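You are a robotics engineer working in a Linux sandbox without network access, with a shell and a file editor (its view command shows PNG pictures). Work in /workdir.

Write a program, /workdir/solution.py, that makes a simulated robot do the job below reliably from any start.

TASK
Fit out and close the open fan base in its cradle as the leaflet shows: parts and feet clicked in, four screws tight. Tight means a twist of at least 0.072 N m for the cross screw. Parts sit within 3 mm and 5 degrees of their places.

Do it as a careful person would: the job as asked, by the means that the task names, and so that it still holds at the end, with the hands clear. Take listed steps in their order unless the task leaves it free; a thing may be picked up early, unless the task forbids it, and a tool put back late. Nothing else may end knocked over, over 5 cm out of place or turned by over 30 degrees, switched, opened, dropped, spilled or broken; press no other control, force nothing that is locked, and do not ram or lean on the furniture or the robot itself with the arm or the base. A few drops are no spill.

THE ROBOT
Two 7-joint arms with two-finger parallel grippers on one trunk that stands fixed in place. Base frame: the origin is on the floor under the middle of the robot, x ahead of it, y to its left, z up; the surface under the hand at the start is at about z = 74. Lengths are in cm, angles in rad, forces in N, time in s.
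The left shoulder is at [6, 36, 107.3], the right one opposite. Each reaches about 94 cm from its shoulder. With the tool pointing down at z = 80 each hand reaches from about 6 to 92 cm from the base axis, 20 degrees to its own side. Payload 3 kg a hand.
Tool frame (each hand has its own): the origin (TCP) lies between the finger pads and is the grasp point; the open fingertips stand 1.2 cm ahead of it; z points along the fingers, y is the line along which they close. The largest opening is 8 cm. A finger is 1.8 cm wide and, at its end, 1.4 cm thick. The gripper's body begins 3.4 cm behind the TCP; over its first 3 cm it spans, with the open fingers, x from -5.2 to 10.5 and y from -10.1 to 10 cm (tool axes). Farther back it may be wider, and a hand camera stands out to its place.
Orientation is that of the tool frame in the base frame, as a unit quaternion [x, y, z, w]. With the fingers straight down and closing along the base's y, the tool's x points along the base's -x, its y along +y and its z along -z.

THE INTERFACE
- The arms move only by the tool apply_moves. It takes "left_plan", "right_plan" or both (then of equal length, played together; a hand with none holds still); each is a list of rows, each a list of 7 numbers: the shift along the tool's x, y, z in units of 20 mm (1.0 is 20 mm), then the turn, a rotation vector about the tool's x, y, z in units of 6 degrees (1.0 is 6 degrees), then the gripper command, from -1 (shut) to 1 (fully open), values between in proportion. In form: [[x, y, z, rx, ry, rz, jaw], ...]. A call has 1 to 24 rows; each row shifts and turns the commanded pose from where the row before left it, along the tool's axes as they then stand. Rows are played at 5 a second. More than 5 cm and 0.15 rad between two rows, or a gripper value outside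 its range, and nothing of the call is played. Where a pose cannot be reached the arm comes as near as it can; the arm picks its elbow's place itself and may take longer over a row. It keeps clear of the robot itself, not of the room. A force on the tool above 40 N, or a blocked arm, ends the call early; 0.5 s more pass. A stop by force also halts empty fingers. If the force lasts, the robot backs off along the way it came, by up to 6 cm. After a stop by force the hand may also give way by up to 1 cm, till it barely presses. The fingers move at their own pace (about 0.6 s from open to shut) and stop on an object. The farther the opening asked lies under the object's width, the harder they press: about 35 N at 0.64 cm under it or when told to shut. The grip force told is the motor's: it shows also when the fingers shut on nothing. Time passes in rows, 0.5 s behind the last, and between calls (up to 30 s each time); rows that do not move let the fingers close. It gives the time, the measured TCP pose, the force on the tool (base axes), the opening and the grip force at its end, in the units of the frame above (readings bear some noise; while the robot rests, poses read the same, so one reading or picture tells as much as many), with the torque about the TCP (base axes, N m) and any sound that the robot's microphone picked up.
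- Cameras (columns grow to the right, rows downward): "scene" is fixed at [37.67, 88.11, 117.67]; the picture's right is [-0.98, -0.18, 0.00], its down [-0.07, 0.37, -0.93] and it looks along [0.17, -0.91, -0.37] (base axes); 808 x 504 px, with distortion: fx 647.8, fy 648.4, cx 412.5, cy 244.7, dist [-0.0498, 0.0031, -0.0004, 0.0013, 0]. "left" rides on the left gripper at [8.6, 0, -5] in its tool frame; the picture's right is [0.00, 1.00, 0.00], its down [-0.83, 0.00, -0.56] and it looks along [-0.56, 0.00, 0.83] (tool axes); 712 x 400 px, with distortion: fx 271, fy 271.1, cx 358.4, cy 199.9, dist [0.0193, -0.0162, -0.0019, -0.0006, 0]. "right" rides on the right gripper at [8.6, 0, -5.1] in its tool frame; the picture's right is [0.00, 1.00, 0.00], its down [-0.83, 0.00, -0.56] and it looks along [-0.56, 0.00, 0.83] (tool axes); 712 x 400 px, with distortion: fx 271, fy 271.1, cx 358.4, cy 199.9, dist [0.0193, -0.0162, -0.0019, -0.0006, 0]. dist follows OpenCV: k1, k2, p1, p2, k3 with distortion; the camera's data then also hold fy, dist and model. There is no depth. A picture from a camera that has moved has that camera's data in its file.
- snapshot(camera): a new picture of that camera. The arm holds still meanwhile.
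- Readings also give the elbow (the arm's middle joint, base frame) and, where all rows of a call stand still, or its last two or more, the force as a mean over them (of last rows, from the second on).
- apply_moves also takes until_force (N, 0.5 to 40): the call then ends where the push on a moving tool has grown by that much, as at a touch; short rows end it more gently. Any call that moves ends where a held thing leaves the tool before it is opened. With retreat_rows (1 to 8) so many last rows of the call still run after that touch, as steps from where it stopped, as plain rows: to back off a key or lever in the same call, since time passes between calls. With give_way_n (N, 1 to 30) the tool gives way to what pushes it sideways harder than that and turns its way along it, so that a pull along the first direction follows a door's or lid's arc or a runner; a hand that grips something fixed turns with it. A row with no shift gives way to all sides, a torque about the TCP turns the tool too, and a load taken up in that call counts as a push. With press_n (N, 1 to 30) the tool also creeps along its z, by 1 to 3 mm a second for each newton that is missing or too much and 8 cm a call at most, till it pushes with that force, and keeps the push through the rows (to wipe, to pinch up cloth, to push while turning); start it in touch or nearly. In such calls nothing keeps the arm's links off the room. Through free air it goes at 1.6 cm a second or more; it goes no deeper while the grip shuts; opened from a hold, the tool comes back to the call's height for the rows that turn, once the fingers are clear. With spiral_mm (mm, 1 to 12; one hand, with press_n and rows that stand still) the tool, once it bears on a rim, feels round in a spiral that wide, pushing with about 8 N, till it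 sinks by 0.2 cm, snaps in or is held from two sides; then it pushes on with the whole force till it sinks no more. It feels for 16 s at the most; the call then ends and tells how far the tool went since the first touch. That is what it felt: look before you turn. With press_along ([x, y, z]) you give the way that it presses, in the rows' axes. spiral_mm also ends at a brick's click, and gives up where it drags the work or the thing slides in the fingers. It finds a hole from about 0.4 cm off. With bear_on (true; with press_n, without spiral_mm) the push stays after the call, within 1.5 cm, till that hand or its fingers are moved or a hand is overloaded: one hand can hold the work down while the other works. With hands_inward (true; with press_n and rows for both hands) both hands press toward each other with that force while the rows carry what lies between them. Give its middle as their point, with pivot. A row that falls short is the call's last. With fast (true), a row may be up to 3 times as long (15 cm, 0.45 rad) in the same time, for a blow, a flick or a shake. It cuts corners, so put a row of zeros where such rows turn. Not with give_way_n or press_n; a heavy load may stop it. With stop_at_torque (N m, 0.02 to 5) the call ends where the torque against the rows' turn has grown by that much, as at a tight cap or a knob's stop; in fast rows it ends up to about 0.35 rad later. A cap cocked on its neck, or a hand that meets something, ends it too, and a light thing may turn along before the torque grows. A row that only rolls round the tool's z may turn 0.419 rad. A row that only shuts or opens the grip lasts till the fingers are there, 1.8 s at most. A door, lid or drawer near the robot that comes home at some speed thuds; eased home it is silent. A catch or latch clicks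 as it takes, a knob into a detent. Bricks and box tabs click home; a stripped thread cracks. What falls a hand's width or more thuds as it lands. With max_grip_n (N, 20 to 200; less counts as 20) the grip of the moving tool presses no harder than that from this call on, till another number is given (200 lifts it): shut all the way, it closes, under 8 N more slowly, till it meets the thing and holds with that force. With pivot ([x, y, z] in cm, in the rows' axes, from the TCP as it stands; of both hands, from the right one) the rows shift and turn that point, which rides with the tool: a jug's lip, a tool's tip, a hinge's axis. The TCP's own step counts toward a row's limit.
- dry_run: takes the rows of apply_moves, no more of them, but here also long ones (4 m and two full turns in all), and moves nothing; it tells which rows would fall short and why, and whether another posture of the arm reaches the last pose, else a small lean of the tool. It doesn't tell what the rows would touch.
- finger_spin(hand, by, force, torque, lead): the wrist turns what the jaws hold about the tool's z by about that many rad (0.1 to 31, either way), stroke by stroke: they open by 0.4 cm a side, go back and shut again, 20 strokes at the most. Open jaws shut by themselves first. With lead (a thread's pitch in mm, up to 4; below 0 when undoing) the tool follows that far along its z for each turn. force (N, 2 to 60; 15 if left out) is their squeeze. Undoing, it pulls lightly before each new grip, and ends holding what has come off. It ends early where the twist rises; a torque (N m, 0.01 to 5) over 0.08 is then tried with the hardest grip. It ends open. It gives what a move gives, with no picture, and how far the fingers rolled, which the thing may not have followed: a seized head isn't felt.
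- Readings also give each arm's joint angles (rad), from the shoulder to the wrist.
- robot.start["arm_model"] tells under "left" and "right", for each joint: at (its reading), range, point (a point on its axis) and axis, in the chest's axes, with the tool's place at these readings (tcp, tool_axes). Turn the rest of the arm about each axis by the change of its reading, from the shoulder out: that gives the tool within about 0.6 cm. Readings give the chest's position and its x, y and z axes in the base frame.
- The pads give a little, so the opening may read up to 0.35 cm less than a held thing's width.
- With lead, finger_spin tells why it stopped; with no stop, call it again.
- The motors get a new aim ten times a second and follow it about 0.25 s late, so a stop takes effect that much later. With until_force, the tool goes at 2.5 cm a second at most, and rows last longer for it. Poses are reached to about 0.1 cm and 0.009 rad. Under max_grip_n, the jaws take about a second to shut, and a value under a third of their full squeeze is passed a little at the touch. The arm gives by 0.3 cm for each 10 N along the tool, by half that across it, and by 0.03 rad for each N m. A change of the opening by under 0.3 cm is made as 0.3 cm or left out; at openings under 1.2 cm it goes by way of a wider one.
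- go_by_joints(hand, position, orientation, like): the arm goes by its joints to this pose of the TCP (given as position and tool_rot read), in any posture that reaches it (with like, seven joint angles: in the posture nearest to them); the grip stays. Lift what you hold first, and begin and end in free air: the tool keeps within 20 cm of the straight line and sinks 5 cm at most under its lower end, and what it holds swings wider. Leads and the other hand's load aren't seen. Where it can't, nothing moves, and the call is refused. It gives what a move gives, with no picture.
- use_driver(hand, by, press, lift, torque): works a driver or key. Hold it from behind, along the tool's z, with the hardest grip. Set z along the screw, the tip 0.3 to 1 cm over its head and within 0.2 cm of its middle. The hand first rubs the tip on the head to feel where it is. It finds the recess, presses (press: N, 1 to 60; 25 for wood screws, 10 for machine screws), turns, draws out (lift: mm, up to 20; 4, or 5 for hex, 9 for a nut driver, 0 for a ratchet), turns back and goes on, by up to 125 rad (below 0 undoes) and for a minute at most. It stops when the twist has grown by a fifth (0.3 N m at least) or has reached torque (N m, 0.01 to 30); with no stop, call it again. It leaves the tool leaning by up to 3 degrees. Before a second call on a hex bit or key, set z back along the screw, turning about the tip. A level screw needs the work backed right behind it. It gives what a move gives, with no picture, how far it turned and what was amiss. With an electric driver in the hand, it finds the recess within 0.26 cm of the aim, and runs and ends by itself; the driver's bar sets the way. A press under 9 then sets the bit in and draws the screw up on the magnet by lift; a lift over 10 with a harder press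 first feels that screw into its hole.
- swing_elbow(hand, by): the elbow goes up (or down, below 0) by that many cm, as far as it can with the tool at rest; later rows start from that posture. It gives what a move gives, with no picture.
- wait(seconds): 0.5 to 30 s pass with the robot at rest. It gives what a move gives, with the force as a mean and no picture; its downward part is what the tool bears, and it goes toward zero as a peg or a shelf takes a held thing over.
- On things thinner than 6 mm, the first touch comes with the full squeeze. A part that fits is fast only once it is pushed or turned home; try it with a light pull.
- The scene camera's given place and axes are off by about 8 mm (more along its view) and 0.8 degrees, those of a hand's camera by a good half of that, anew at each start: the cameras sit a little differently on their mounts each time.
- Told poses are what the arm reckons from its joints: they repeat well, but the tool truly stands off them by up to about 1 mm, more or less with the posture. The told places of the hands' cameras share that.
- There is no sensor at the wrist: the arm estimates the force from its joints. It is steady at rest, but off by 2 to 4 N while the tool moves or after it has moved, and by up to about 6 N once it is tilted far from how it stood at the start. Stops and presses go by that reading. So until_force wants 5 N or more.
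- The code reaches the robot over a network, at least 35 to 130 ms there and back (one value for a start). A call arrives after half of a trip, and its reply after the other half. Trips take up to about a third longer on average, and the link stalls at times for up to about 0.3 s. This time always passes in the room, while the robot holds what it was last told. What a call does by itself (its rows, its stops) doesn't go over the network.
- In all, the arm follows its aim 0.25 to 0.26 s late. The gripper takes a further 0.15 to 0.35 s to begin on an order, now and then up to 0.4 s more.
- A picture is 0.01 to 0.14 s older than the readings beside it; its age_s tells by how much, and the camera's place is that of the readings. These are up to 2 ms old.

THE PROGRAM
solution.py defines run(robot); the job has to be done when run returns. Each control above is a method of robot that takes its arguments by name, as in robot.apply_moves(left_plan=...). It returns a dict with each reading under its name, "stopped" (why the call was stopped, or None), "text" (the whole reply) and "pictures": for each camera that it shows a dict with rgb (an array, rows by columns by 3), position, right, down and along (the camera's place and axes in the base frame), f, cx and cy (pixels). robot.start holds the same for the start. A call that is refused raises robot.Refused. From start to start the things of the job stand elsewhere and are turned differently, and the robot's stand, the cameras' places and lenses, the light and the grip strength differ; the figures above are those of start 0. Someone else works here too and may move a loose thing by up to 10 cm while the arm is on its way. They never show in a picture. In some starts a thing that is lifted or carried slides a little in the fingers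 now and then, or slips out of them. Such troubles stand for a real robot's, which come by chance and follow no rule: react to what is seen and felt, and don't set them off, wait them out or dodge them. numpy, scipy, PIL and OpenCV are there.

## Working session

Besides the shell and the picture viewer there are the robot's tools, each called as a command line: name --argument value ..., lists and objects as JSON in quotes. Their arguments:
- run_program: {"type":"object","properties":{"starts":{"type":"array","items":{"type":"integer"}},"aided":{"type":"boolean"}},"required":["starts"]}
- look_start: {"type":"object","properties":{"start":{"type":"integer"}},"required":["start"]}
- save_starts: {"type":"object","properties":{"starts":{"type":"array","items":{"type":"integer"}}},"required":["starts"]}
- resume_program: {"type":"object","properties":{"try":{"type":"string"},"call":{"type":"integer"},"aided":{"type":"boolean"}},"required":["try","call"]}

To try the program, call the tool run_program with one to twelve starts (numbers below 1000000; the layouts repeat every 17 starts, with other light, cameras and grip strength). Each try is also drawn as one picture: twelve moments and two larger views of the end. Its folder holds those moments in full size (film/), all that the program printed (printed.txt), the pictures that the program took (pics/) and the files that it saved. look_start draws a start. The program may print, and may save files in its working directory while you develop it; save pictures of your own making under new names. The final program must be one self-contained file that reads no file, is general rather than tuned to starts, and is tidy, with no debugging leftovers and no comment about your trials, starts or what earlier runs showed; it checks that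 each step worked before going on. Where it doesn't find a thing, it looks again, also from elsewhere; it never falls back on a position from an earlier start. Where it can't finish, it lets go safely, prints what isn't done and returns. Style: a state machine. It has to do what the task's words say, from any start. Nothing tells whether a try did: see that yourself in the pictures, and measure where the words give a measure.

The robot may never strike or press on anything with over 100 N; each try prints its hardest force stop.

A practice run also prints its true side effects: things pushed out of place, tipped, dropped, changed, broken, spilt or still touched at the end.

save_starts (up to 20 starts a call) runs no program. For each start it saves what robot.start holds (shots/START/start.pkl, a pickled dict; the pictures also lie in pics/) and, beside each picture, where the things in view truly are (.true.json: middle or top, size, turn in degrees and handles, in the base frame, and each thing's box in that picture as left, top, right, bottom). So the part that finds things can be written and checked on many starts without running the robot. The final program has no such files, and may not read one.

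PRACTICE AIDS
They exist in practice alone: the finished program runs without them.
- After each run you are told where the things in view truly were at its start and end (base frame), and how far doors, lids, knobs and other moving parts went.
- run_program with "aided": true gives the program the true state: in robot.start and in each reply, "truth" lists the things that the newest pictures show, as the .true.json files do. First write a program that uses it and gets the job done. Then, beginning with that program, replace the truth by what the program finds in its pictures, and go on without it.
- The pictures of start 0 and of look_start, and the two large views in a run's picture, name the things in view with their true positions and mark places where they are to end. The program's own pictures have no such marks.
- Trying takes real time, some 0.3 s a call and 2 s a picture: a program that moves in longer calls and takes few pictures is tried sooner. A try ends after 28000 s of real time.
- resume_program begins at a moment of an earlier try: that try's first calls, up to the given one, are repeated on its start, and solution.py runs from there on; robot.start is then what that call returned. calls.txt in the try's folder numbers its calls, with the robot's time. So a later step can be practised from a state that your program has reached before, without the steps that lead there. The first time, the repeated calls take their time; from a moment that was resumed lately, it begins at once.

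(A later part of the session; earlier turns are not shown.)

```bash
cd /workdir && cat dev/src/60_job.py
```

```text
# ---------------------------------------------------------------------------------- the job

STOCK = {PLATE: 1, DRIVER: 1, CAPACITOR: 1, TERMINAL: 1, SWITCH: 1, FOOT: 3, SCREW: 4}
# The parts in the leaflet's order: the mouth of each pocket, the yaws at which the part may sit
# in it, and the hand's yaw against the part that takes it by its narrow sides.
POCKETS = {CAPACITOR: ((0, 5.6, 77.8), [0], 90), SWITCH: ((0, -0.4, 77.8), [0, 180], 90),
           TERMINAL: ((0, -5.9, 77.8), [0, 180], 0)}
SCREW_LOOSE, SCREW_DOWN, FOOT_HOME = 79.9, 79.42, 80.4       # heights of their middles
HEAD_ABOVE_RIM, PITCH = 0.31, 0.08                           # of a seated screw; of its thread
TWIST = 0.2                                                  # N m, well above what is asked and the noise
MOST_FAILURES, MOST_STEPS = 6, 90


class Job(Bench):
    """The state machine. Each state does one step and checks it; next_state reads off what is left."""

    def __init__(self, robot):
        super().__init__(robot)
        self.tours = 0
        self.ruled_out = []                                  # sightings that a close look did not bear out
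        self.screws = ['out'] * len(SCREW_HOLES)             # then 'loose', 'down' and 'tight'
        self.plate_home = self.driver_home = None            # where these were first taken from
        self.bad_spots = []                                  # where the screwdriver could not be turned in the fingers
        self.failures = collections.Counter()                # of each state, in a row

    def lacking(self, shape):
        return STOCK[shape] - self.count(shape) - len(self.loose(shape))

    def next_step(self):
        """The leaflet's next step, and the shape of the loose thing that it needs."""
        for shape in POCKETS:
            if not self.count(shape):
                return self.fit_part, shape
        if not self.count(PLATE):
            raised = self.plate_home and any(plate.pose.p[2] > TABLE + 0.6 for plate in self.loose(PLATE))
            return self.restore_plate if raised else self.fit_plate, PLATE
        if 'loose' in self.screws:
            return self.run_down, None
        if 'out' in self.screws:
            return self.set_screw, SCREW
        if 'down' in self.screws:
            return (self.take_driver, DRIVER) if self.failures[self.tighten] < MOST_FAILURES else (None, None)
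        if self.count(FOOT) < STOCK[FOOT]:
            return self.fit_foot, FOOT
        return None, None

    def next_state(self):
        (step, shape), arm = self.next_step(), self.carrier
        if not self.cradle:
            return self.find_cradle
        if arm and arm.load.shape is DRIVER:
            x, y, z = arm.load.pose.inv()(PADS)
            firm = np.hypot(x, y) < 0.9 and 5 < z < 7.6 and arm.width > arm.pick.width - 0.2
            return self.tighten if step == self.take_driver and firm else self.return_driver
        if arm:
            return self.put_back
        if step and self.doubted:
            return self.check_neighbour
        if step and any(map(self.lacking, STOCK)) and (self.failures[self.search] < 3 or (shape and not self.loose(shape))):
            return self.search
        if self.blocker:
            return self.make_room
        return self.restore_driver if self.driver_astray() and self.failures[self.restore_driver] < 4 else step

    def find_cradle(self):
        cradle, score = find_cradle([arm.shoot() for arm in self.arms])
        if score < 0.45:
            for arm in self.arms:
                arm.go(np.array([55.0, 16 * arm.sign, arm.pos[2] + 2]))
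            raise Trouble('the cradle was not seen')
        self.cradle = self.base = cradle

    def tour(self):
        """Both hands look over the bench, each time from a little elsewhere; at first this calibrates the cameras."""
        aside = ring(2.5 * min(self.tours, 1), 0, 5)[2 * self.tours % 5]
        self.tours += 1
        views = []
        for arm in sorted(self.arms[::-1], key=lambda arm: arm.parked):
            own = [self.look(arm, *station(arm, self.cradle.moved(aside), *stop)) for stop in TOURS[arm.side]]
            if not arm.cradle:
                cradle, base, good = calibrate(arm, own, self.cradle)
                if good < 25:
                    arm.mount = Pose()
                    raise Trouble(f'the {arm.side} camera did not make out the cradle')
                self.cradle, self.base, arm.cradle = cradle, base, cradle
            views += own
        return views

    def search(self):
        """Looks for the things that lack: round the place where one was lost, else over the whole bench."""
        views, yaws = [], [70 * self.tours]
        for _ in range(0 if self.lost is None else 2):
            views += self.look_closely(self.lost + UP * (1 - self.ground().gap(self.lost)), self.ground(), 1.5, yaws)
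        if not views or self.failures[self.search]:
            views += self.tour()
        views = [view.in_frame(view.arm.cradle @ self.cradle.inv()) for view in views]
        survey = Survey(views, self.cradle, self.ground([]), self.lost, HOLDER_TOP if self.tours == 1 else RIM_TOP)
        for shape in filter(self.lacking, STOCK):
            decoys = 2 * [thing.pose.p for thing in self.ruled_out if thing.shape is shape]
            decoys += list(self.round_marks()) if shape is SCREW else []
            found = survey.find(shape, self.lacking(shape), self.support(shape), self.others(), decoys)
            for thing in found[:self.lacking(shape) + 5]:
                if self.lacking(shape) and not any(other.covers(thing.pose.p, 0.3) for other in self.others()):
                    self.ruled_out.append(thing)
                    if (thing.score > SURE and self.lost is None) or self.inspect(thing):
                        self.things.append(self.ruled_out.pop())
        if any(map(self.lacking, STOCK)):
            raise Trouble('not found: ' + ', '.join(shape.name for shape in filter(self.lacking, STOCK)))
        self.lost = None

    def check_neighbour(self):
        self.confirm(self.doubted.pop())

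    def make_room(self):
        thing, self.blocker = self.blocker, None
        self.shift(self.confirm(thing))

    def put_back(self):
        arm = self.carrier
        racks = arm.load.shape is SCREW and arm.pick.lean is not None and not self.failures[self.put_back]
        move = self.plan_racking([arm.pick], self.ground()) if racks else None
        if move:
            return self.rack(move)
        self.set_down(arm, arm.pick.pos, arm.pick.angles)

    def fit_part(self):
        """Clicks the next part into its pocket. One that lies awkwardly, or not on the bench, is first laid down flat."""
        shape = self.next_step()[1]
        place, yaws, spin = POCKETS[shape]
        part = self.fetch(shape)
        picks = [pick for pick in self.picks(part) if pick.spin % 180 == spin]
        move = plan_move(picks, self.ground_round(part), shape, self.base([place]) - 0.8 * UP, yaws, most_lean=33)
        if not move or part.pose.p[2] > TABLE + 1.5:
            return self.shift(part)
        arm, mouth = move.pick.arm, Pose(place, move.turn)
        self.measure_base(arm, move.angles)
        self.take(part, move.pick)
        for _ in range(3):
            arm.load = follow_load(arm.load, arm.pick.hold, self.sight(arm, self.base @ mouth, 1.2, 0.55))
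            if self.offer(arm, self.base @ mouth) > 0.2:
                arm.push_home()
            if arm.clicked:
                self.fitted.append(Thing(shape, self.base.inv() @ arm.tool @ arm.load.pose))
                return arm.release()
            arm.rise(2.5)
            self.measure_base(arm, move.angles)
        raise Trouble(f'the {shape.name} did not click in')

    def fit_plate(self):
        plate, lid = self.loose(PLATE)[0], Thing(PLATE, self.base)
        for thing in self.things:
            corners = thing.pose(thing.shape.corners)
            if thing.shape.small and (lid.covers(thing.pose.p, 0.4) or any(plate.covers(p, 0.6) for p in corners)):
                self.blocker = thing
                return
        self.confirm(plate)
        move = plan_move(self.picks(plate), self.ground_round(plate), PLATE, self.base([PLATE_TOP * UP]),
                         [self.base.yaw], most_lean=33)
        if not move:
            return self.shift(plate)
        arm, self.plate_home = move.pick.arm, self.plate_home or plate.pose
        self.measure_base(arm, move.angles)
        self.take(plate, move.pick)
        mouth, depths = self.base.moved(RIM_TOP * UP), []
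        for nudge in NUDGES:
            arm.load = follow_load(arm.load, arm.pick.hold, self.sight(arm, mouth, 1.2, 0.0))
            depths.append(self.offer(arm, mouth, nudge))
            if depths[-1] > 0.16:
                break
            arm.rise(1.0)
        else:
            self.offer(arm, mouth, NUDGES[np.argmax(depths)])
        self.let_go(arm)
        views = self.look_at_ends(arm, move.angles, 7, 13)
        seen = recheck(PLATE, views, self.things.pop().pose, (0.3, 0.3, 0.1, 1.5, 1.5, 2))
        if seen.pose(PLATE_EDGE)[:, 2].max() > RIM_TOP + 0.02:
            self.things.append(seen)
            raise Trouble('the plate did not sink into the rim')
        self.base = Pose.level(*seen.pose.p[:2], seen.pose.yaw)
        self.fitted.append(Thing(PLATE, Pose(PLATE_TOP * UP)))

    def restore_plate(self):
        """Takes a plate that lies on the rim or the cradle back to the bench, so that the base can be seen again."""
        plate, home = self.fetch(PLATE), self.plate_home
        move = plan_move(self.picks(plate), self.ground_round(plate), PLATE, home([PLATE.tip]), [home.yaw], most_lean=33)
        if not move:
            self.blame_neighbour(plate)
        self.take(plate, move.pick)
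        self.set_down(move.pick.arm, move.pos, move.angles)

    def fill_hole(self, shape, holes, height, most_lean, depth):
        """Brings a loose screw or foot into one of the plate's holes, or first into a better lie."""
        thing = self.fetch(shape)
        tips = self.base(self.free_holes(holes) * [1, 1, 0] + height * UP + shape.tip)
        move = plan_move(self.picks(thing), self.ground_round(thing), shape, tips, most_lean=most_lean)
        if not move:
            return self.shift(thing)
        index = apart(self.base(holes), move.spot).argmin()
        self.take(thing, move.pick)
        self.stick_in(move.pick.arm, holes[index] + PLATE_TOP * UP, move.turn, depth)
        self.fitted.append(Thing(shape, Pose(holes[index] + height * UP)))
        if shape is SCREW:
            self.screws[index] = 'loose'
        move.pick.arm.release()

    def set_screw(self):
        self.fill_hole(SCREW, SCREW_HOLES, SCREW_LOOSE, 30, 0.33)

    def fit_foot(self):
        self.fill_hole(FOOT, FOOT_HOLES, FOOT_HOME, 24, 0.12)

    def find_head(self, view, index, height):
        """The middle of a screw that stands in its hole."""
        self.track_base([view])
        expected = self.base @ Pose(SCREW_HOLES[index] + height * UP)
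        seen = recheck(SCREW_HEAD, [view], expected, (0.12, 0.12, 0.01, 0.1, 0.1, 0.1))
        return seen.pose.p if seen.score > 0.3 else expected.p

    def run_down(self):
        """Spins a loose screw down with the fingertips, which ride just above the rim, and feels how high it stands."""
        index, screw = self.screws.index('loose'), self.fitted[-1]
        pos = self.base(SCREW_HOLES[index] + (RIM_TOP + 3.7) * UP)
        arm = max(self.arms, key=lambda arm: min(arm.posture(pos, np.zeros(3))[0], 3) - arm.parked)
        self.travel(arm, pos, np.zeros(3), 1.8)
        head = self.find_head(arm.shoot(), index, screw.pose.p[2])
        arm.settle(at_height(head, RIM_TOP + 2.4), arm.angles)
        arm.touch(1.8)
        rim = arm.tool.p[2]
        start = heading(pos - arm.shoulder) + arm.twist_range.mean() + STROKE / 2
        for _ in range(3):
            arm.settle(at_height(head, rim + 0.14), arm.angles * [1, 0, 0])
            for _ in range(int(np.clip((screw.pose.p[2] - SCREW_DOWN) / PITCH * 360 / STROKE + 1, 2, 9))):
                if not arm.stroke(start):
                    break
            arm.rise(1.2)
            arm.go(arm.pos, np.zeros(3))
            arm.grip(0.0)
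            arm.touch(1.6)
            proud = arm.tool.p[2] - rim - HEAD_ABOVE_RIM
            screw.pose = Pose(SCREW_HOLES[index] + (SCREW_DOWN + max(proud, 0)) * UP)
            arm.rise(1.2)
            if proud < -0.22:
                self.screws[index], self.lost = 'out', head
                self.fitted.remove(screw)
                raise Trouble('a screw has left its hole')
            if proud < 0.05:
                self.screws[index] = 'down'
                return
            arm.grip(1.8)
        raise Trouble('a screw did not go down')

    def show_driver(self, arm, tip, yaw):
        """Holds the screwdriver upright with its tip at a point, and sees how it sits in the fingers."""
        angles = np.array([yaw, arm.lean, 0])
        view = self.look(arm, tip - hand_rot(angles) @ arm.load.pose(DRIVER.tip), angles)
        arm.load = follow_driver(arm.load, view)
        if arm.load.score < 0.3:
            raise Trouble('the screwdriver was not made out in the fingers')
        return view

    def swivel(self, arm, lean):
        """Lets a wall hold the screwdriver's tip, and turns the hand about its pads to another pitch."""
        spot, yaw = plan_swivel(arm, self.cradle, self.ground(), self.things, lean, self.bad_spots)
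        self.bad_spots.append(spot)
        self.show_driver(arm, spot + 3.5 * UP, yaw)
        if abs(arm.lean - arm.angles[1]) > 12:
            return
        angles = np.array([yaw, arm.lean, 0])
        pos = spot + BIT_POINT * UP - hand_rot(angles) @ arm.load.pose(DRIVER.tip)
        arm.go(pos + 3 * UP, angles, step=2.0)
        if not arm.touch(4.2) or arm.pos[2] > pos[2] + 0.9:
            raise Trouble('the screwdriver did not meet the bench')
        toward = rot('Z', yaw) @ [np.sign(lean - arm.lean), 0, 0]
        pads = arm.tool(PADS) + 0.3 * UP + toward
        steps = lattice([yaw], span(arm.lean, lean, 3), [0])
        arm.go(arm.pos + 0.3 * UP)
        arm.follow([(pads - hand_rot(step) @ PADS, step) for step in steps], step=0.4)
        arm.load.pose = Pose(PADS, rot('Y', lean - arm.lean)) @ Pose(-PADS) @ arm.load.pose
        arm.rise(3.0)
        self.show_driver(arm, arm.tip, yaw)
        if abs(arm.lean - lean) > 8:
            raise Trouble('the screwdriver did not turn in the fingers')
        self.bad_spots.pop()

    def take_driver(self):
        driver = self.fetch(DRIVER)
        above = self.base(SCREW_HOLES + (PLATE_TOP + 20) * UP)
        picks = self.picks(driver, arms=[arm for arm in self.arms if arm.posture(above, np.zeros(3))[0].min() > 0.5])
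        if not picks:
            self.blame_neighbour(driver)
        pick = min(picks, key=lambda pick: pick.cost + abs(pick.lean) / 60 + (pick.lean > 0))
        self.take(driver, pick)
        self.driver_home = self.driver_home or driver.pose

    def tighten(self):
        """Sets the bit on a seated screw and turns till it has dropped into the cross and the twist has risen."""
        arm, index, retry = self.carrier, self.screws.index('down'), self.failures[self.tighten] % 3
        if abs(arm.lean) > 8:
            return self.swivel(arm, 0)
        hole = self.base(SCREW_HOLES[index] + PLATE_TOP * UP)
        yaw = heading(hole - arm.shoulder) + arm.twist_range.mean() + 110 - 20 * retry
        spots, clutter = self.plain_spots(hole, yaw, 1.0)
        view = self.show_driver(arm, spots[clutter.argmin()] + rot('Z', yaw) @ [-1.0, 0, 2.8], yaw)
        if abs(arm.lean) > 8:
            return
        bit = recheck(BIT, [view.in_frame(view.tool)], arm.load.pose, (0.35, 0.1, 0.01, 0.01, 0.01, 0.01))
        off = (bit.pose.p - arm.load.pose.p) * [(0.6, 0.2, 1.0)[retry], 1, 0] * (bit.score > 0.25)
        aim = self.find_head(view, index, SCREW_DOWN) + 2.1 * UP - arm.tool.R @ off
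        arm.settle(*arm.placing(Pose(aim, rot('Z', (arm.tool @ arm.load.pose).yaw))))
        if not arm.touch(2.2, force=5):
            raise Trouble('the screwdriver did not meet a screw')
        twists, idle, tip = [0.0] * 3, np.mean(arm.idle_twists[-16:]), (arm.load.pose(DRIVER.tip) + off).tolist()
        while np.mean(twists[-3:]) < TWIST and arm.posture(arm.pos, arm.angles)[1] > 12 and len(twists) < 36:
            arm.press(9, 2, turn=-3 * arm.tool.R[2], pivot=tip)
            twists.append(arm.read('moment')[2] - idle)
        arm.press(5, 2, turn=3.5 * arm.tool.R[2], pivot=tip)
        arm.rise(3.0, step=1.0)
        if np.mean(twists[-3:]) < TWIST:
            raise Trouble('the screwdriver did not get a screw tight')
        self.screws[index] = 'tight'

    def driver_astray(self):
        ends = [DRIVER.tip, -DRIVER.tip]
        return self.driver_home and any(apart(d.pose(ends), self.driver_home(ends)).max() > 3.2 for d in self.loose(DRIVER))

    def way_home(self, pick, ground):
        """The cost and the hand's pose for laying the screwdriver in its place as some grasp holds it."""
        shifts = lattice([0], span(-1.5, 1.5, 0.5), [0])
        side = np.sign(pick.lean)
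        angles = [heading(side * self.driver_home.R[:, 2]), pick.lean - side * self.driver_home.tilt, 0]
        pos = self.driver_home.p + shifts - hand_rot(angles) @ pick.hold.p
        angles = pick.arm.unwound(pos, np.tile(angles, (len(pos), 1)))
        cost = np.minimum(pose_cost(pick.arm, ground, pos, angles, pick.opening), 99) + apart(shifts, 0) / 4
        return cost.min(), pos[cost.argmin()], angles[cost.argmin()]

    def return_driver(self):
        """Lays the screwdriver down where it was, tip first."""
        arm = self.carrier
        side = np.sign(arm.pick.lean)
        if not -5 < side * (arm.pick.lean - arm.lean) < 18:
            return self.swivel(arm, arm.pick.lean - 10 * side)
        self.set_down(arm, *self.way_home(arm.pick, self.ground())[1:])
        self.confirm(self.things[-1])

    def restore_driver(self):
        """Takes a screwdriver that has fallen or rolled back to its place, by any part of its handle."""
        driver = self.fetch(DRIVER)
        ground = self.ground_round(driver)
        picks = self.weighed([pick._replace(cost=pick.cost + down / 2, hold=pick.hold @ Pose(down * UP))
                              for arm in self.arms for down in (0, 1.5, 3)
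                              for pick in plan_picks(arm, ground, Thing(DRIVER, driver.pose @ Pose(-down * UP)), False)])
        if not picks:
            self.blame_neighbour(driver)
        self.take(driver, min(picks, key=lambda pick: pick.cost + self.way_home(pick, ground)[0]))
        self.return_driver()
        if self.driver_astray():
            raise Trouble('the screwdriver is not back in its place')

    def recover(self, trouble):
        """Frees the hands after a failed step."""
        for arm in self.arms:
            if isinstance(trouble, Slip) and arm.load:
                self.lost, arm.load = arm.tool(arm.load.pose.p), None
            if not arm.parked:
                arm.sync()
                if not arm.load and arm.jaw == 0:
                    arm.grip(arm.width + 1.2)
                arm.rise(2.0)

    def attempt(self, action, *arguments):
        """Runs an action. Gives the trouble that it met, if any."""
        try:
            action(*arguments)
        except (Trouble, self.robot.Refused) as trouble:
            print(f'{action.__name__}: {trouble}')
            return trouble
        return None

    def report(self):
        left = [f'the {shape.name} is not in' for shape in [*POCKETS, PLATE] if not self.count(shape)]
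        left += [f'a screw is {stage}, not tight' for stage in self.screws if stage != 'tight']
        left += ['a foot is not in'] * (STOCK[FOOT] - self.count(FOOT))
        left += ['the screwdriver is not back in its place'] * bool(self.driver_astray() or self.lacking(DRIVER))
        print('Not done: ' + '; '.join(left) if left else 'Done: parts, plate and feet are in and the screws are tight.')

    def run(self):
        for _ in range(MOST_STEPS):
            state = self.next_state()
            if state is None or self.failures[state] >= MOST_FAILURES:
                break
            trouble = self.attempt(state)
            self.failures[state] = self.failures[state] + 1 if trouble else 0
            if trouble:
                self.attempt(self.recover, trouble)
        arm = self.carrier
        if arm:
            self.attempt(self.set_down, arm, arm.pick.pos, arm.pick.angles)
        for arm in self.arms if self.cradle else ():
            self.attempt(self.park, arm)
        self.report()


def run(robot):
    Job(robot).run()
```

```bash
cd /workdir && cat dev/src/00_head.py dev/src/10_shapes.py dev/src/12_models.py dev/src/24_fit.py dev/src/42_grasp.py
```

```text
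"""Fits out and closes the fan base: three parts, the plate, four screws, three feet.

Lengths are in cm and angles in degrees. The file has five layers: the shapes of the things,
seeing, moving, planning, and the state machine that does the job.
"""
import collections
import contextlib
import copy

import cv2
import numpy as np
from scipy.optimize import least_squares
from scipy.spatial import ConvexHull
from scipy.spatial.transform import Rotation

# ---------------------------------------------------------------------------------- geometry

UP = np.array([0.0, 0.0, 1.0])


def unit(v):
    return v / np.maximum(np.linalg.norm(v, axis=-1, keepdims=True), 1e-9)


def dot(a, b):
    return np.sum(a * b, axis=-1)


def wrap(angle, period=360.0):
    return (angle + period / 2) % period - period / 2


def heading(v):
    return np.degrees(np.arctan2(v[..., 1], v[..., 0]))


def apart(a, b):
    """The level distance between two points."""
    return np.linalg.norm((np.asarray(a) - b)[..., :2], axis=-1)


def at_height(point, z):
    return np.array([point[0], point[1], z])


def rot(axes, *angles):
    return Rotation.from_euler(axes, angles, degrees=True).as_matrix().reshape(3, 3)


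def ring(radius, z, count=32):
    a = np.arange(count) * 2 * np.pi / count
    return np.c_[radius * np.cos(a), radius * np.sin(a), np.full(count, z)]


def lattice(*axes):
    """All combinations of the given values, one a row."""
    return np.stack(np.meshgrid(*axes, indexing='ij'), -1).reshape(-1, len(axes)).astype(float)


def span(low, high, step):
    return np.linspace(low, high, int(np.ceil(abs(high - low) / step - 1e-6)) + 1)


class Pose:
    """A rigid placement. Calling it carries points from its own frame to the outer one."""

    def __init__(self, p=(0, 0, 0), R=None):
        self.p = np.array(p, float)
        self.R = np.eye(3) if R is None else R

    @classmethod
    def level(cls, x, y, yaw, z=0.0):
        return cls((x, y, z), rot('Z', yaw))

    def __call__(self, points):
        return np.asarray(points, float) @ self.R.T + self.p

    def __matmul__(self, other):
        return Pose(self(other.p), self.R @ other.R)

    def inv(self):
        return Pose(-self.p @ self.R, self.R.T)

    def moved(self, shift=(0, 0, 0), turn=(0, 0, 0)):
        """Shifted, and turned about its own origin by a rotation vector (outer axes, rad)."""
        return Pose(self.p + shift, cv2.Rodrigues(np.array(turn, float))[0] @ self.R)

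    @property
    def yaw(self):
        return heading(self.R[:, 0])

    @property
    def tilt(self):
        return np.degrees(np.arccos(np.clip(self.R[2, 2], -1, 1)))


class Trouble(Exception):
    """A step did not work; it may be tried again."""


class Slip(Trouble):
    """A hand has lost its load."""


# ---------------------------------------------------------------------------------- shapes
# The cradle, the base and the plate share one kind of frame: x ahead, y along the base toward
# its flat end, z as in the room.

TABLE = 74.0
BOARD_TOP, HOLDER_TOP, PLATE_TOP, RIM_TOP = 75.2, 75.92, 79.75, 79.9


def slab(x0, x1, y0, y1, z):
    return np.array([[x0, y0, z], [x1, y0, z], [x1, y1, z], [x0, y1, z]], float)


def mirrored(half, z):
    half = np.c_[half, np.full(len(half), z)]
    return np.vstack([half, half[::-1] * [-1, 1, 1]])


def along_edge(polygon, step, outward=0.0):
    """Evenly spaced points along a level convex polygon, moved outward by some distance."""
    closed = np.vstack([polygon, polygon[:1]])
    lengths = np.r_[0, np.cumsum(np.linalg.norm(np.diff(closed, axis=0), axis=1))]
    marks = np.arange(step / 2, lengths[-1], step)
    points = np.column_stack([np.interp(marks, lengths, c) for c in closed.T])
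    normals = unit(np.cross(np.diff(closed, axis=0), UP))[np.searchsorted(lengths, marks) - 1]
    return points + outward * normals * np.sign(dot(normals, points - polygon.mean(0)))[:, None]


DOTS = lattice([-7, 7], [-12.5, 12.5], [75.24])
SCREW_RACK = lattice([-5.5, -1.5, 2.5, 6.5], [-19.31], [HOLDER_TOP])
FOOT_RACK = lattice([-4.5, 0.5, 5.5], [-22.92], [HOLDER_TOP])
BOSSES = np.array([(-2.5, 10.12, 79.57), (2.0, -9.4, 79.57), (2.5, 10.12, 79.57), (-2.0, -9.4, 79.57)])
SCREW_HOLES = BOSSES * [1, 1, 0]                                             # z = 0 is the plate's top
FOOT_HOLES = np.array([(0, 8.32, 0), (3.6, -5.5, 0), (-3.6, -5.5, 0)])
PLATE_HOLES = np.vstack([SCREW_HOLES, FOOT_HOLES])

RIM = mirrored([(3.1, 11.63), (3.7, 11.45), (4.15, 10.95), (5.95, 7.4), (6.35, 6.1), (6.45, 4.8), (6.4, 0.5),
                (6.05, -5.2), (5.7, -7), (5.15, -8.65), (4.3, -9.8), (3.2, -10.85), (1.6, -11.55), (0.5, -11.65)], RIM_TOP)
BOARD = slab(-8.7, 8.7, -14, 14, BOARD_TOP)
HOLDER = slab(-7.5, 8.5, -24.7, -17.4, HOLDER_TOP)
# Spots beside the holder and the board: x, y and the heading toward the wall.
WALL_SPOTS = np.vstack([lattice([-4.5, 5.5], [-15.8], [-90]), lattice([-4.5, 0.5, 5.5], [-26.2], [90]),
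                        lattice([10], [-21], [180]), lattice([-9], [-21], [0]),
                        lattice([-4.5, 5.5], [-15.6], [90]), lattice([-5, 5], [15.5], [-90]),
                        lattice([10.2], [-10, 10], [180]), lattice([-10.2], [-10, 10], [0])])
HOLLOW = [along_edge(RIM, 1.0, -0.5) - 2.3 * UP, along_edge(RIM, 1.0, -1.6) - 4.2 * UP,
          *(boss + ring(0.6, 0) for boss in BOSSES),
          slab(-1.6, 1.6, 3.1, 8.1, 77.6), slab(-2.1, 2.1, -2.7, 1.9, 77.6), slab(-2.4, 2.4, -7.5, -4.3, 77.6)]
PLATE_EDGE = along_edge(RIM, 1.0, -0.42) * [1, 1, 0]
FIXTURES = [BOARD, HOLDER, *(hole + ring(0.5, -0.7) for hole in SCREW_RACK),
            slab(-1.9, 1.9, -13.8, 13.8, 78.5), slab(-8.5, 8.5, 2.3, 5.6, 78.5), slab(-8.5, 8.5, -6.2, -2.9, 78.5), RIM,
            *(at + ring(1.5, 0) for at in lattice([-6.5, -0.5, 5.5, 11.5], [-42.5], [76.2])),
            slab(-12, 16, -75, -46, 83),                                     # the motor kit
            slab(-45, 50, 34.5, 60, 84), slab(-12, 16, 39, 60, 95)]          # the side table with its bottles
LEAFLETS = [(26, -20, 20), (21, -75, -39)]                                   # lower edge, from y, to y



def box(x, y, z, centre=(0, 0, 0), round_by=0.0):
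    """The corners of a box of the given size, or points on its rounded corners."""
    corner = unit(lattice(*[[0, 1, 2.4]] * 3)[1:]) * round_by + np.array([x, y, z]) / 2 - round_by
    return np.unique((corner[:, None] * lattice(*[[-1, 1]] * 3)).reshape(-1, 3).round(6), axis=0) + centre


def lathe(*profile, at=(0, 0, 0), count=24):
    """A convex turned piece with a profile of (radius, z)."""
    return np.vstack([ring(radius, z, count) for radius, z in profile]) + at


def disc(radius, at, count=12):
    return lathe((radius, 0), (radius, 0.003), at=at, count=count)


class Shape:
    """A thing as convex pieces, cut up into short edges. Its z points up when it is in its place.

    Marks are flat pieces on its top that hide nothing. Turns are the ways in which it may lie, as
    angles about z, x and y. The cue is the look by which it is first noticed.
    """

    def __init__(self, name, cue, pieces, marks=(), turns=(), step=0.25):
        self.name, self.cue, self.pieces = name, cue, pieces
        self.colour = 'grey' if cue in ('black', 'glossy', 'glint') else cue
        self.turns = [rot('ZXY', *angles) for angles in turns]
        hulls = [ConvexHull(points) for points in [*pieces, *marks]]
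        self.planes = [np.unique(hull.equations.round(4), axis=0) for hull in hulls[:len(pieces)]]
        self.corners = np.vstack(pieces)
        self.radius = np.linalg.norm(self.corners, axis=1).max()
        self.small = self.radius < 5
        self.width = np.ptp(self.corners[:, 0])
        self.tip = self.corners[:, 2].min() * UP
        rows = []
        for number, hull in enumerate(hulls):
            normals = hull.equations[:, :3]
            for face, k in np.argwhere(hull.neighbors > np.arange(len(normals))[:, None]):
                other = hull.neighbors[face, k]
                a, b = hull.points[np.delete(hull.simplices[face], k)]
                count = int(np.linalg.norm(b - a) / step + 0.9)
                if normals[face] @ normals[other] < 0.9999:
                    rows += [(a + (b - a) * (i + 0.5) / count, (b - a) / count, normals[face], normals[other])
                             for i in range(count)]
            if number < len(pieces):
                self.first_mark = len(rows)
        self.points, self.edges, *self.faces = np.array(rows).transpose(1, 0, 2)

    def outline(self, view, pose):
        """The edges that a view shows: their points, their normals in the picture, their weights."""
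        rays = pose.inv()(view.camera.p) - self.points
        one, other = (dot(rays, normals) > 0 for normals in self.faces)
        weights = (one ^ other) + 0.5 * (one & other & (dot(*self.faces) < 0.75))
        weights[self.first_mark:] *= ramp(unit(rays[self.first_mark:])[:, 2], 0.2, 0.6)
        shown = np.flatnonzero(weights)
        for planes in self.planes:
            height = self.points[shown] @ planes[:, :3].T + planes[:, 3] + 0.004
            climb = rays[shown] @ planes[:, :3].T + 1e-12
            enter = np.where(climb < 0, -height / climb, 0).max(1, initial=0)
            shown = shown[enter > np.where(climb > 0, -height / climb, 1).min(1)]
        points = pose(self.points[shown])
        along = view.project(points + self.edges[shown] @ pose.R.T) - view.project(points)
        return points, unit(along[:, ::-1] * [1, -1]), weights[shown] * np.linalg.norm(along, axis=1)


YAWS = np.arange(0, 360, 12)
ON_A_SIDE = [rot('ZXY', yaw, *side) for yaw in YAWS for side in ((90, 0), (0, 90), (180, 0))]
ANY_TURN = [rot('ZXZ', yaw, tilt, spin) for tilt in range(9, 180, 18) for spin in range(0, 180, 18)
            for yaw in span(0, 360, 18 / np.sin(np.radians(tilt)))[1:]]
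CAPACITOR = Shape('capacitor', 'yellow',
                  [box(1.95, 3.69, 1.74, round_by=0.46)] + [box(0.3, 0.7, 0.06, (x, -2.22, 0)) for x in (-0.4, 0.4)],
                  turns=lattice(YAWS, [0], [0]))
SWITCH = Shape('switch', 'glossy', [box(2.92, 3.3, 2.0)],
               [disc(0.28, at) for at in lattice([-1, 1], [-1.2, 1.2], [1.11])]
               + [disc(0.7, (0, 0, 1.15), 6) @ rot('Z', 30), disc(0.3, (0, 0, 1.15))],
               turns=lattice(YAWS[:15], [0], [0]))
TERMINAL = Shape('terminal block', 'brown',
                 [box(3.57, 1.97, 1.76)] + [box(0.06, 1.97, 0.2, (x, 0, 0.98)) for x in (-0.6, 0.6)],
                 [disc(0.24, at) for at in lattice([-1.2, 0, 1.2], [-0.5, 0.5], [0.96])],
                 turns=lattice(YAWS[:15], [0], [0]))
PARTS = CAPACITOR, SWITCH, TERMINAL
FOOT = Shape('foot', 'black', [lathe((0.9, -0.7), (0.76, 0.7)), lathe((0.2, -0.7), (0.2, -1.0), (0.1, -1.15), count=12)],
             turns=[(0, 0, 0), (0, 180, 0), *lattice(YAWS[::2], [32, 95, 128, 143], [0])], step=0.2)
SCREW = Shape('screw', 'glint',
              [lathe((0.42, 0.3), (0.42, 0.68), (0.35, 0.78)), lathe((0.22, 0.3), (0.22, -0.8), count=12)],
              [disc(0.29, (0, 0, 0.78), 16)], turns=[(0, 0, 0), (0, 180, 0), *lattice(YAWS, [80], [0])], step=0.12)
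SCREW_HEAD = Shape('screw head', 'glint', SCREW.pieces[:1], [disc(0.29, (0, 0, 0.78), 16)], step=0.12)
PLATE = Shape('plate', 'pale', [np.vstack([PLATE_EDGE, PLATE_EDGE - 0.1 * UP]), box(2.8, 3.2, 1.2, (0, 0.45, 0.6))],
              [disc(0.28, at) for at in PLATE_HOLES], turns=lattice(np.arange(0, 360, 4), [0], [0]), step=0.5)
BRIDGE = Shape('bridge', 'pale', PLATE.pieces[1:], [disc(0.28, at) for at in FOOT_HOLES])
DRIVER = Shape('screwdriver', 'red',
               [lathe((0.7, 9.2), (1.15, 8.9), (1.5, 8.3), (1.62, 7.4)),
                lathe((1.62, 7.4), (1.58, 4.3), (1.45, 2.8), (1.22, 1.2)),
                lathe((1.22, 1.2), (1.3, -0.4), (1.15, -0.9), (0.85, -1.2)),
                lathe((0.27, -1.2), (0.27, -9.8), count=12), lathe((0.27, -9.8), (0.27, -10.6), (0.06, -11.2), count=12)],
               turns=lattice(np.arange(0, 360, 4), [90], [0]), step=0.4)
BIT = Shape('bit', 'black', DRIVER.pieces[-1:], step=0.12)
BIT_POINT = 0.55                                             # how far beyond its outline the bit bears


def agreement(view, pixels, normals, blur):
    """From -1 to 1, how well the picture has edges with these normals at these pixels."""
    x, y = normals.T
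    return dot(sample(view.grain(blur), pixels), np.c_[x * x - y * y, 2 * x * y])


def rate(shape, views, pose, shifts=np.zeros((1, 3)), blur=0.0):
    """How well the pictures show the shape at a pose, for each of some shifts of it."""
    total, weight = np.zeros(len(shifts)), 10.0
    for view in views:
        points, normals, weights = shape.outline(view, pose)
        weights = weights * view.shows(points)
        pixels = view.project(points) + (view.project(pose.p + shifts) - view.project(pose.p))[:, None]
        total += agreement(view, pixels, normals, blur) @ weights
        weight += weights.sum()
    return total / weight


def edge_offsets(view, pixels, normals, reach):
    """How far along each normal the strongest edge lies, in pixels, and how clear it is."""
    steps = span(-reach - 1, reach + 1, 0.5)
    slopes = [sample(s, pixels[:, None] + normals[:, None] * steps[:, None]) for s in view.slopes]
    strength = np.sum((slopes[0] * normals[:, :1, None] + slopes[1] * normals[:, 1:, None]) ** 2, axis=-1)
    left, middle, right = strength[:, :-2], strength[:, 1:-1], strength[:, 2:]
    merit = np.sqrt(middle) * (middle > left) * (middle >= right) * np.exp(-1.5 * (steps[1:-1] / reach) ** 2)
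    best = np.arange(len(pixels)), merit.argmax(1)
    fine = (left - right)[best] / (2 * np.minimum((left - 2 * middle + right)[best], -1e-12))
    clear = middle[best] / (middle[best] + view.noise) * (merit[best] > 0)
    return steps[1:-1][best[1]] + np.clip(fine, -1, 1) * (steps[1] - steps[0]), clear


def refine(shape, views, pose, doubts, prior=None, reaches=(4, 4, 3, 2, 2, 1.5)):
    """Draws the shape's outline onto the pictures' edges. Doubts say how far it may leave the prior pose."""
    prior, doubts = prior or pose, np.array(doubts, float) * np.r_[1, 1, 1, np.radians([1, 1, 1])]
    for reach in reaches:
        rows, gaps, trust = [], [], []
        for view in views:
            points, normals, weights = shape.outline(view, pose)
            pixels = view.project(points)
            offsets, clear = edge_offsets(view, pixels, normals, reach)
            pull = np.column_stack([dot(view.project(points + e) - pixels, normals) for e in np.eye(3) / 100]) * 100
            rows.append(np.c_[pull, np.cross(points - pose.p, pull)])
            gaps.append(offsets)
            trust.append(weights * clear * view.shows(points) / 5)
        rows, gaps, trust = map(np.concatenate, (rows, gaps, trust))
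        back = np.r_[prior.p - pose.p, Rotation.from_matrix(prior.R @ pose.R.T).as_rotvec()]
        step = np.zeros(6)
        for scale in (reach, reach / 2, reach / 3):
            w = trust / (1 + ((gaps - rows @ step) / scale) ** 2)
            step = np.linalg.solve(rows.T @ (rows * w[:, None]) + np.diag(doubts ** -2),
                                   rows.T @ (w * gaps) + back / doubts ** 2)
        pose = pose.moved(step[:3], step[3:])
    return pose


# How a thing is taken: its widths in the fingers along its x and y, the line on it that the pads
# should cover, the lowest that the fingers should reach on it, the hand's yaws against it, and the
# tilts at which it comes to rest when it is let go at up to some tilt.
Grip = collections.namedtuple('Grip', 'widths line floor spins rests')
ANY_SPIN, SQUARE = np.arange(0, 360, 15), np.arange(0, 360, 90)
LEVEL, CUBE = {1: 0, 180: 180}, {28: 0, 150: 90, 180: 180}
GRIPS = {CAPACITOR: Grip((1.92, 3.72), lattice([0], [0], span(-0.2, 0.6, 0.1)), 0.14, SQUARE, CUBE),
         SWITCH: Grip((2.94, 3.33), lattice([0], [0], span(-0.2, 1.0, 0.1)), 0.08, SQUARE, CUBE),
         TERMINAL: Grip((3.52, 1.93), lattice([0], [0], span(-0.2, 0.9, 0.1)), 0.15, SQUARE, CUBE),
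         PLATE: Grip((2.8, 3.17), lattice([0], [0.45], span(0.2, 1.2, 0.1)), 0.2, [0, 180], LEVEL),
         FOOT: Grip((1.65, 1.65), lattice([0], [0], span(-0.4, 0.7, 0.1)), -0.3, ANY_SPIN,
                    {1: 0, 44: 32, 114: 95, 150: 130, 180: 180}),
         SCREW: Grip((0.78, 0.78), lattice([0], [0], span(0.3, 0.75, 0.05)), 0.15, ANY_SPIN, {7: 0, 150: 80, 180: 180}),
         DRIVER: Grip((3.2, 3.2), lattice([0], [0], [6.3]), -10, ANY_SPIN, LEVEL)}
PAD_POINTS = lattice(span(-0.8, 0.8, 0.1), [0], span(0.3, 1.3, 0.05))

# A grasp. Hold is the thing's pose in the hand; spin and lean are the hand's yaw and pitch against the thing.
Pick = collections.namedtuple('Pick', 'cost arm pos angles width opening hold spin lean')
# A grasp and where it leads: the spot, the thing's turn there, and the hand's pose.
Move = collections.namedtuple('Move', 'cost pick spot turn pos angles')


def cramp(free):
    """The cost of having only so much free height."""
    return np.where(free < 0.08, np.inf, 5 * np.maximum(0, 0.3 - free))


def pose_cost(arm, ground, pos, angles, opening):
    """How awkward hand poses are; infinite where the arm falls short or the hand has no room."""
    cost = np.full(len(pos), np.inf)
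    fine = arm.reaches(pos, angles) & arm.reaches(pos + 3 * UP, angles)
    pos, angles = pos[fine], angles[fine]
    if fine.any():
        tight, near, wide = (ground.room(pos, angles, opening, margin) for margin in range(3))
        reach, turn, bend, _ = arm.posture(pos, angles)
        cost[fine] = (cramp(tight) + 1.5 * (near < 0.08) + 0.6 * (wide < 0.08)
                      + ramp(reach, 2, 0) + ramp(turn, 25, 8) + ramp(bend, 25, 10) + 2 * ramp(bend, 105, 150)
                      + np.abs(angles[:, 1]) / 25 + np.abs(angles[:, 2]) / 6)
    return cost


def plan_picks(arm, ground, thing, upright):
    """The best grasp for each way of setting the hand against the thing, the cheapest first."""
    grip = GRIPS[thing.shape]
    middle = grip.line.mean(0)
    picks = []
    for lean in range(-180, 180, 3):
        R = thing.pose.R @ hand_rot(lattice(grip.spins, [lean], [0]))
        usable = np.flatnonzero((R[:, 2, 2] < -0.55) & (R[:, 2, 0] > -0.45) & (np.abs(R[:, 2, 1]) < 0.45))
        if not len(usable):
            continue
        axis = hand_rot([0, lean, 0])[2]
        line = PAD_POINTS[:, None] + (grip.line - middle)[:, 2:] * axis
        cover = ramp(np.minimum(0.875 - np.abs(line[..., 0]), 0.925 - np.abs(line[..., 2] - 0.275)), 0, 0.5).mean(1)
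        lowest = middle[2] + (finger_points(0)[finger_points(0)[:, 2] > 0] @ axis).min() - PAD_POINTS @ axis
        merit = (5 * (1 - cover) + 12 * upright * np.maximum(0, grip.floor - lowest)
                 + 0.3 * np.abs(PAD_POINTS).sum(1) + np.where(cover < 0.25, np.inf, 0))
        pads, merit = PAD_POINTS[merit < np.inf], merit[merit < np.inf]
        for i in usable:
            pos = thing.pose(middle) - pads @ R[i].T
            angles = arm.unwound(pos[0], hand_angles(R[i], 0))
            if not arm.reaches(pos[len(pos) // 2], angles):
                continue
            width = grip.widths[int(grip.spins[i] % 180 == 0)]
            outer = 2 * np.abs(thing.shape.corners @ thing.pose.R.T @ R[i, :, 1]).max() * thing.shape.small
            for spare, extra in ((1.2, 0), (0.6, 1.2)):
                opening = max(width, outer - 0.3) + spare
                fingers = finger_points(opening)
                fingers = fingers[np.abs(fingers[:, 0]) > 0.8]
                grazes = ground.clearance(fingers[fingers[:, 2] > 1] * [1.2, 1, 1], pos, R[i], 0) < 0.08
                k = np.argmin(merit + grazes + cramp(ground.clearance(fingers, pos, R[i], 0)))
                cost = merit[k] + grazes[k] + pose_cost(arm, ground, pos[[k]], angles[None], opening)[0]
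                if cost < np.inf:
                    cost += extra + abs(angles[0] - arm.angles[0]) / 300 + arm.parked
                    hold = Pose(pos[k], R[i]).inv() @ thing.pose
                    picks.append(Pick(cost, arm, pos[k], angles, width, opening, hold, grip.spins[i], lean))
    return sorted(picks, key=lambda pick: pick.cost)


def plan_scoops(arm, ground, thing):
    """Rough grasps from above for a thing that lies awkwardly; they only serve to move it."""
    corners = thing.pose(thing.shape.corners)
    options = lattice(span(0, 350, 10), [0, -8, 8, -15, 15, -30], [0, -12, 12], [0, -0.7, 0.7], [0, -0.2, 0.2])
    R = hand_rot(options[:, :3])
    local = corners @ R
    widths = np.ptp(local[..., 1], axis=1)
    middles = (local.min(1) + local.max(1)) / 2 + np.c_[options[:, 3:], np.full(len(R), -0.4)]
    picks = []
    for opening in np.arange(1.5, 6.1, 0.5):
        fits = np.flatnonzero((opening > widths + 0.5) & (opening < widths + 1.5))
        if not len(fits):
            continue
        pos = np.einsum('nij,nj->ni', R[fits], middles[fits])
        angles = arm.unwound(pos, options[fits, :3])
        raised = np.maximum(0, 0.12 - ground.room(pos, angles, opening))
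        pos[:, 2] += raised
        cost = (4 + pose_cost(arm, ground, pos, angles, opening) + 6 * raised + 3 * widths[fits] - 2 * opening
                + 2 * np.abs(options[fits, 3:]).sum(1) + arm.parked)
        cost[raised > 0.38 + 0.4 * np.ptp(corners[:, 2])] = np.inf
        k = cost.argmin()
        if cost[k] < np.inf:
            hold = Pose(pos[k], R[fits[k]]).inv() @ thing.pose
            picks.append(Pick(cost[k], arm, pos[k], angles[k], widths[fits[k]], opening, hold, 0, None))
    return picks


def plan_move(picks, ground, shape, spots, yaws=ANY_SPIN, most_lean=None):
    """The cheapest way to bring a thing's lower tip to one of the spots, or None.

    With most_lean it has to arrive upright; without, it is turned as far toward upright as may be.
    """
    best, tried = None, set()
    bounds, rests = np.array(list(GRIPS[shape].rests.items())).T
    for pick in sorted(picks, key=lambda pick: pick.cost):
        way = pick.arm, pick.lean, GRIPS[shape].spins is ANY_SPIN or pick.spin
        if way in tried or (most_lean and abs(pick.lean) > most_lean) or (best and pick.cost > best.cost):
            continue
        tried.add(way)
        if pick.lean is None:
            pitches = pick.angles[1:2]
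        else:
            pitches = [pick.lean] if most_lean else np.r_[span(-50, 24, 6), np.clip(pick.lean, -50, 24)]
        options = lattice(range(len(spots)), np.add(yaws, pick.spin), pitches, [0])
        index, R = options[:, 0].astype(int), hand_rot(options[:, 1:])
        pos = spots[index] - R @ pick.hold(shape.tip)
        pos[:, 2] = spots[index, 2] - (R[:, 2] @ pick.hold(shape.corners).T).min(1)
        angles = pick.arm.unwound(pos, options[:, 1:])
        tops = R @ pick.hold.R[:, 2]
        tilt = np.degrees(np.arccos(np.clip(tops[:, 2], -1, 1)))
        rest = rests[np.searchsorted(bounds, tilt)]
        cost = (pick.cost + pose_cost(pick.arm, ground, pos, angles, pick.width + 0.6) + index / 20
                + np.abs(angles[:, 0] - pick.angles[0]) / 300 + rest / 6 + np.abs(tilt - rest) / 15
                + abs(pick.lean or 0) / 60 + 3 * (rest > 0) * tops[:, 0])
        k = cost.argmin()
        if cost[k] < (best.cost if best else np.inf):
            best = Move(cost[k], pick, spots[index[k]], R[k] @ pick.hold.R, pos[k], angles[k])
    return best


def free_spots(cradle, ground, thing):
    """Places on the bench with room all round, the handiest first."""
    spots = cradle(lattice(np.arange(-21, 22, 3), np.arange(-33, 27, 3), [TABLE]))
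    around = np.vstack([ring(radius, 0, 24) for radius in span(0, thing.shape.radius + 4, 1.5)])
    crowding = np.mean(ground.gap(spots[:, None] + around, 2) < -0.05, axis=1)
    cost = 60 * crowding + apart(spots, thing.pose.p) / 25 + np.abs(spots[:, 1]) / 25 + np.maximum(spots[:, 0] - 43, 0) / 5
    return spots[np.argsort(cost)[:10]]


def plan_swivel(arm, cradle, ground, things, lean, bad_spots):
    """A spot and a yaw at which a wall stops the screwdriver's tip while the hand turns to another pitch."""
    options = []
    for rank, (x, y, toward) in enumerate(WALL_SPOTS):
        spot = cradle([x, y, TABLE])
        crowding = sum(thing.covers(spot, margin) for thing in things for margin in (1.3, 1.8, 2.5))
        crowding += sum(apart(spot, bad) < 1 for bad in bad_spots) / 2
        for aside in (0, -12, 12):
            yaw = cradle.yaw + toward + aside + 180 * (lean < arm.lean)
            angles = arm.unwound(spot, lattice([yaw], span(arm.lean, lean, 15), [0]))
            cost = pose_cost(arm, ground, np.tile(spot + 19 * UP, (len(angles), 1)), angles, arm.width).mean()
            cost += rank / 12 + abs(aside) / 8 + 4 * crowding + abs(angles[0, 0] - arm.angles[0]) / 300
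            options.append((cost, spot, angles[0, 0]))
    return min(options, key=lambda option: option[0])[1:]
```

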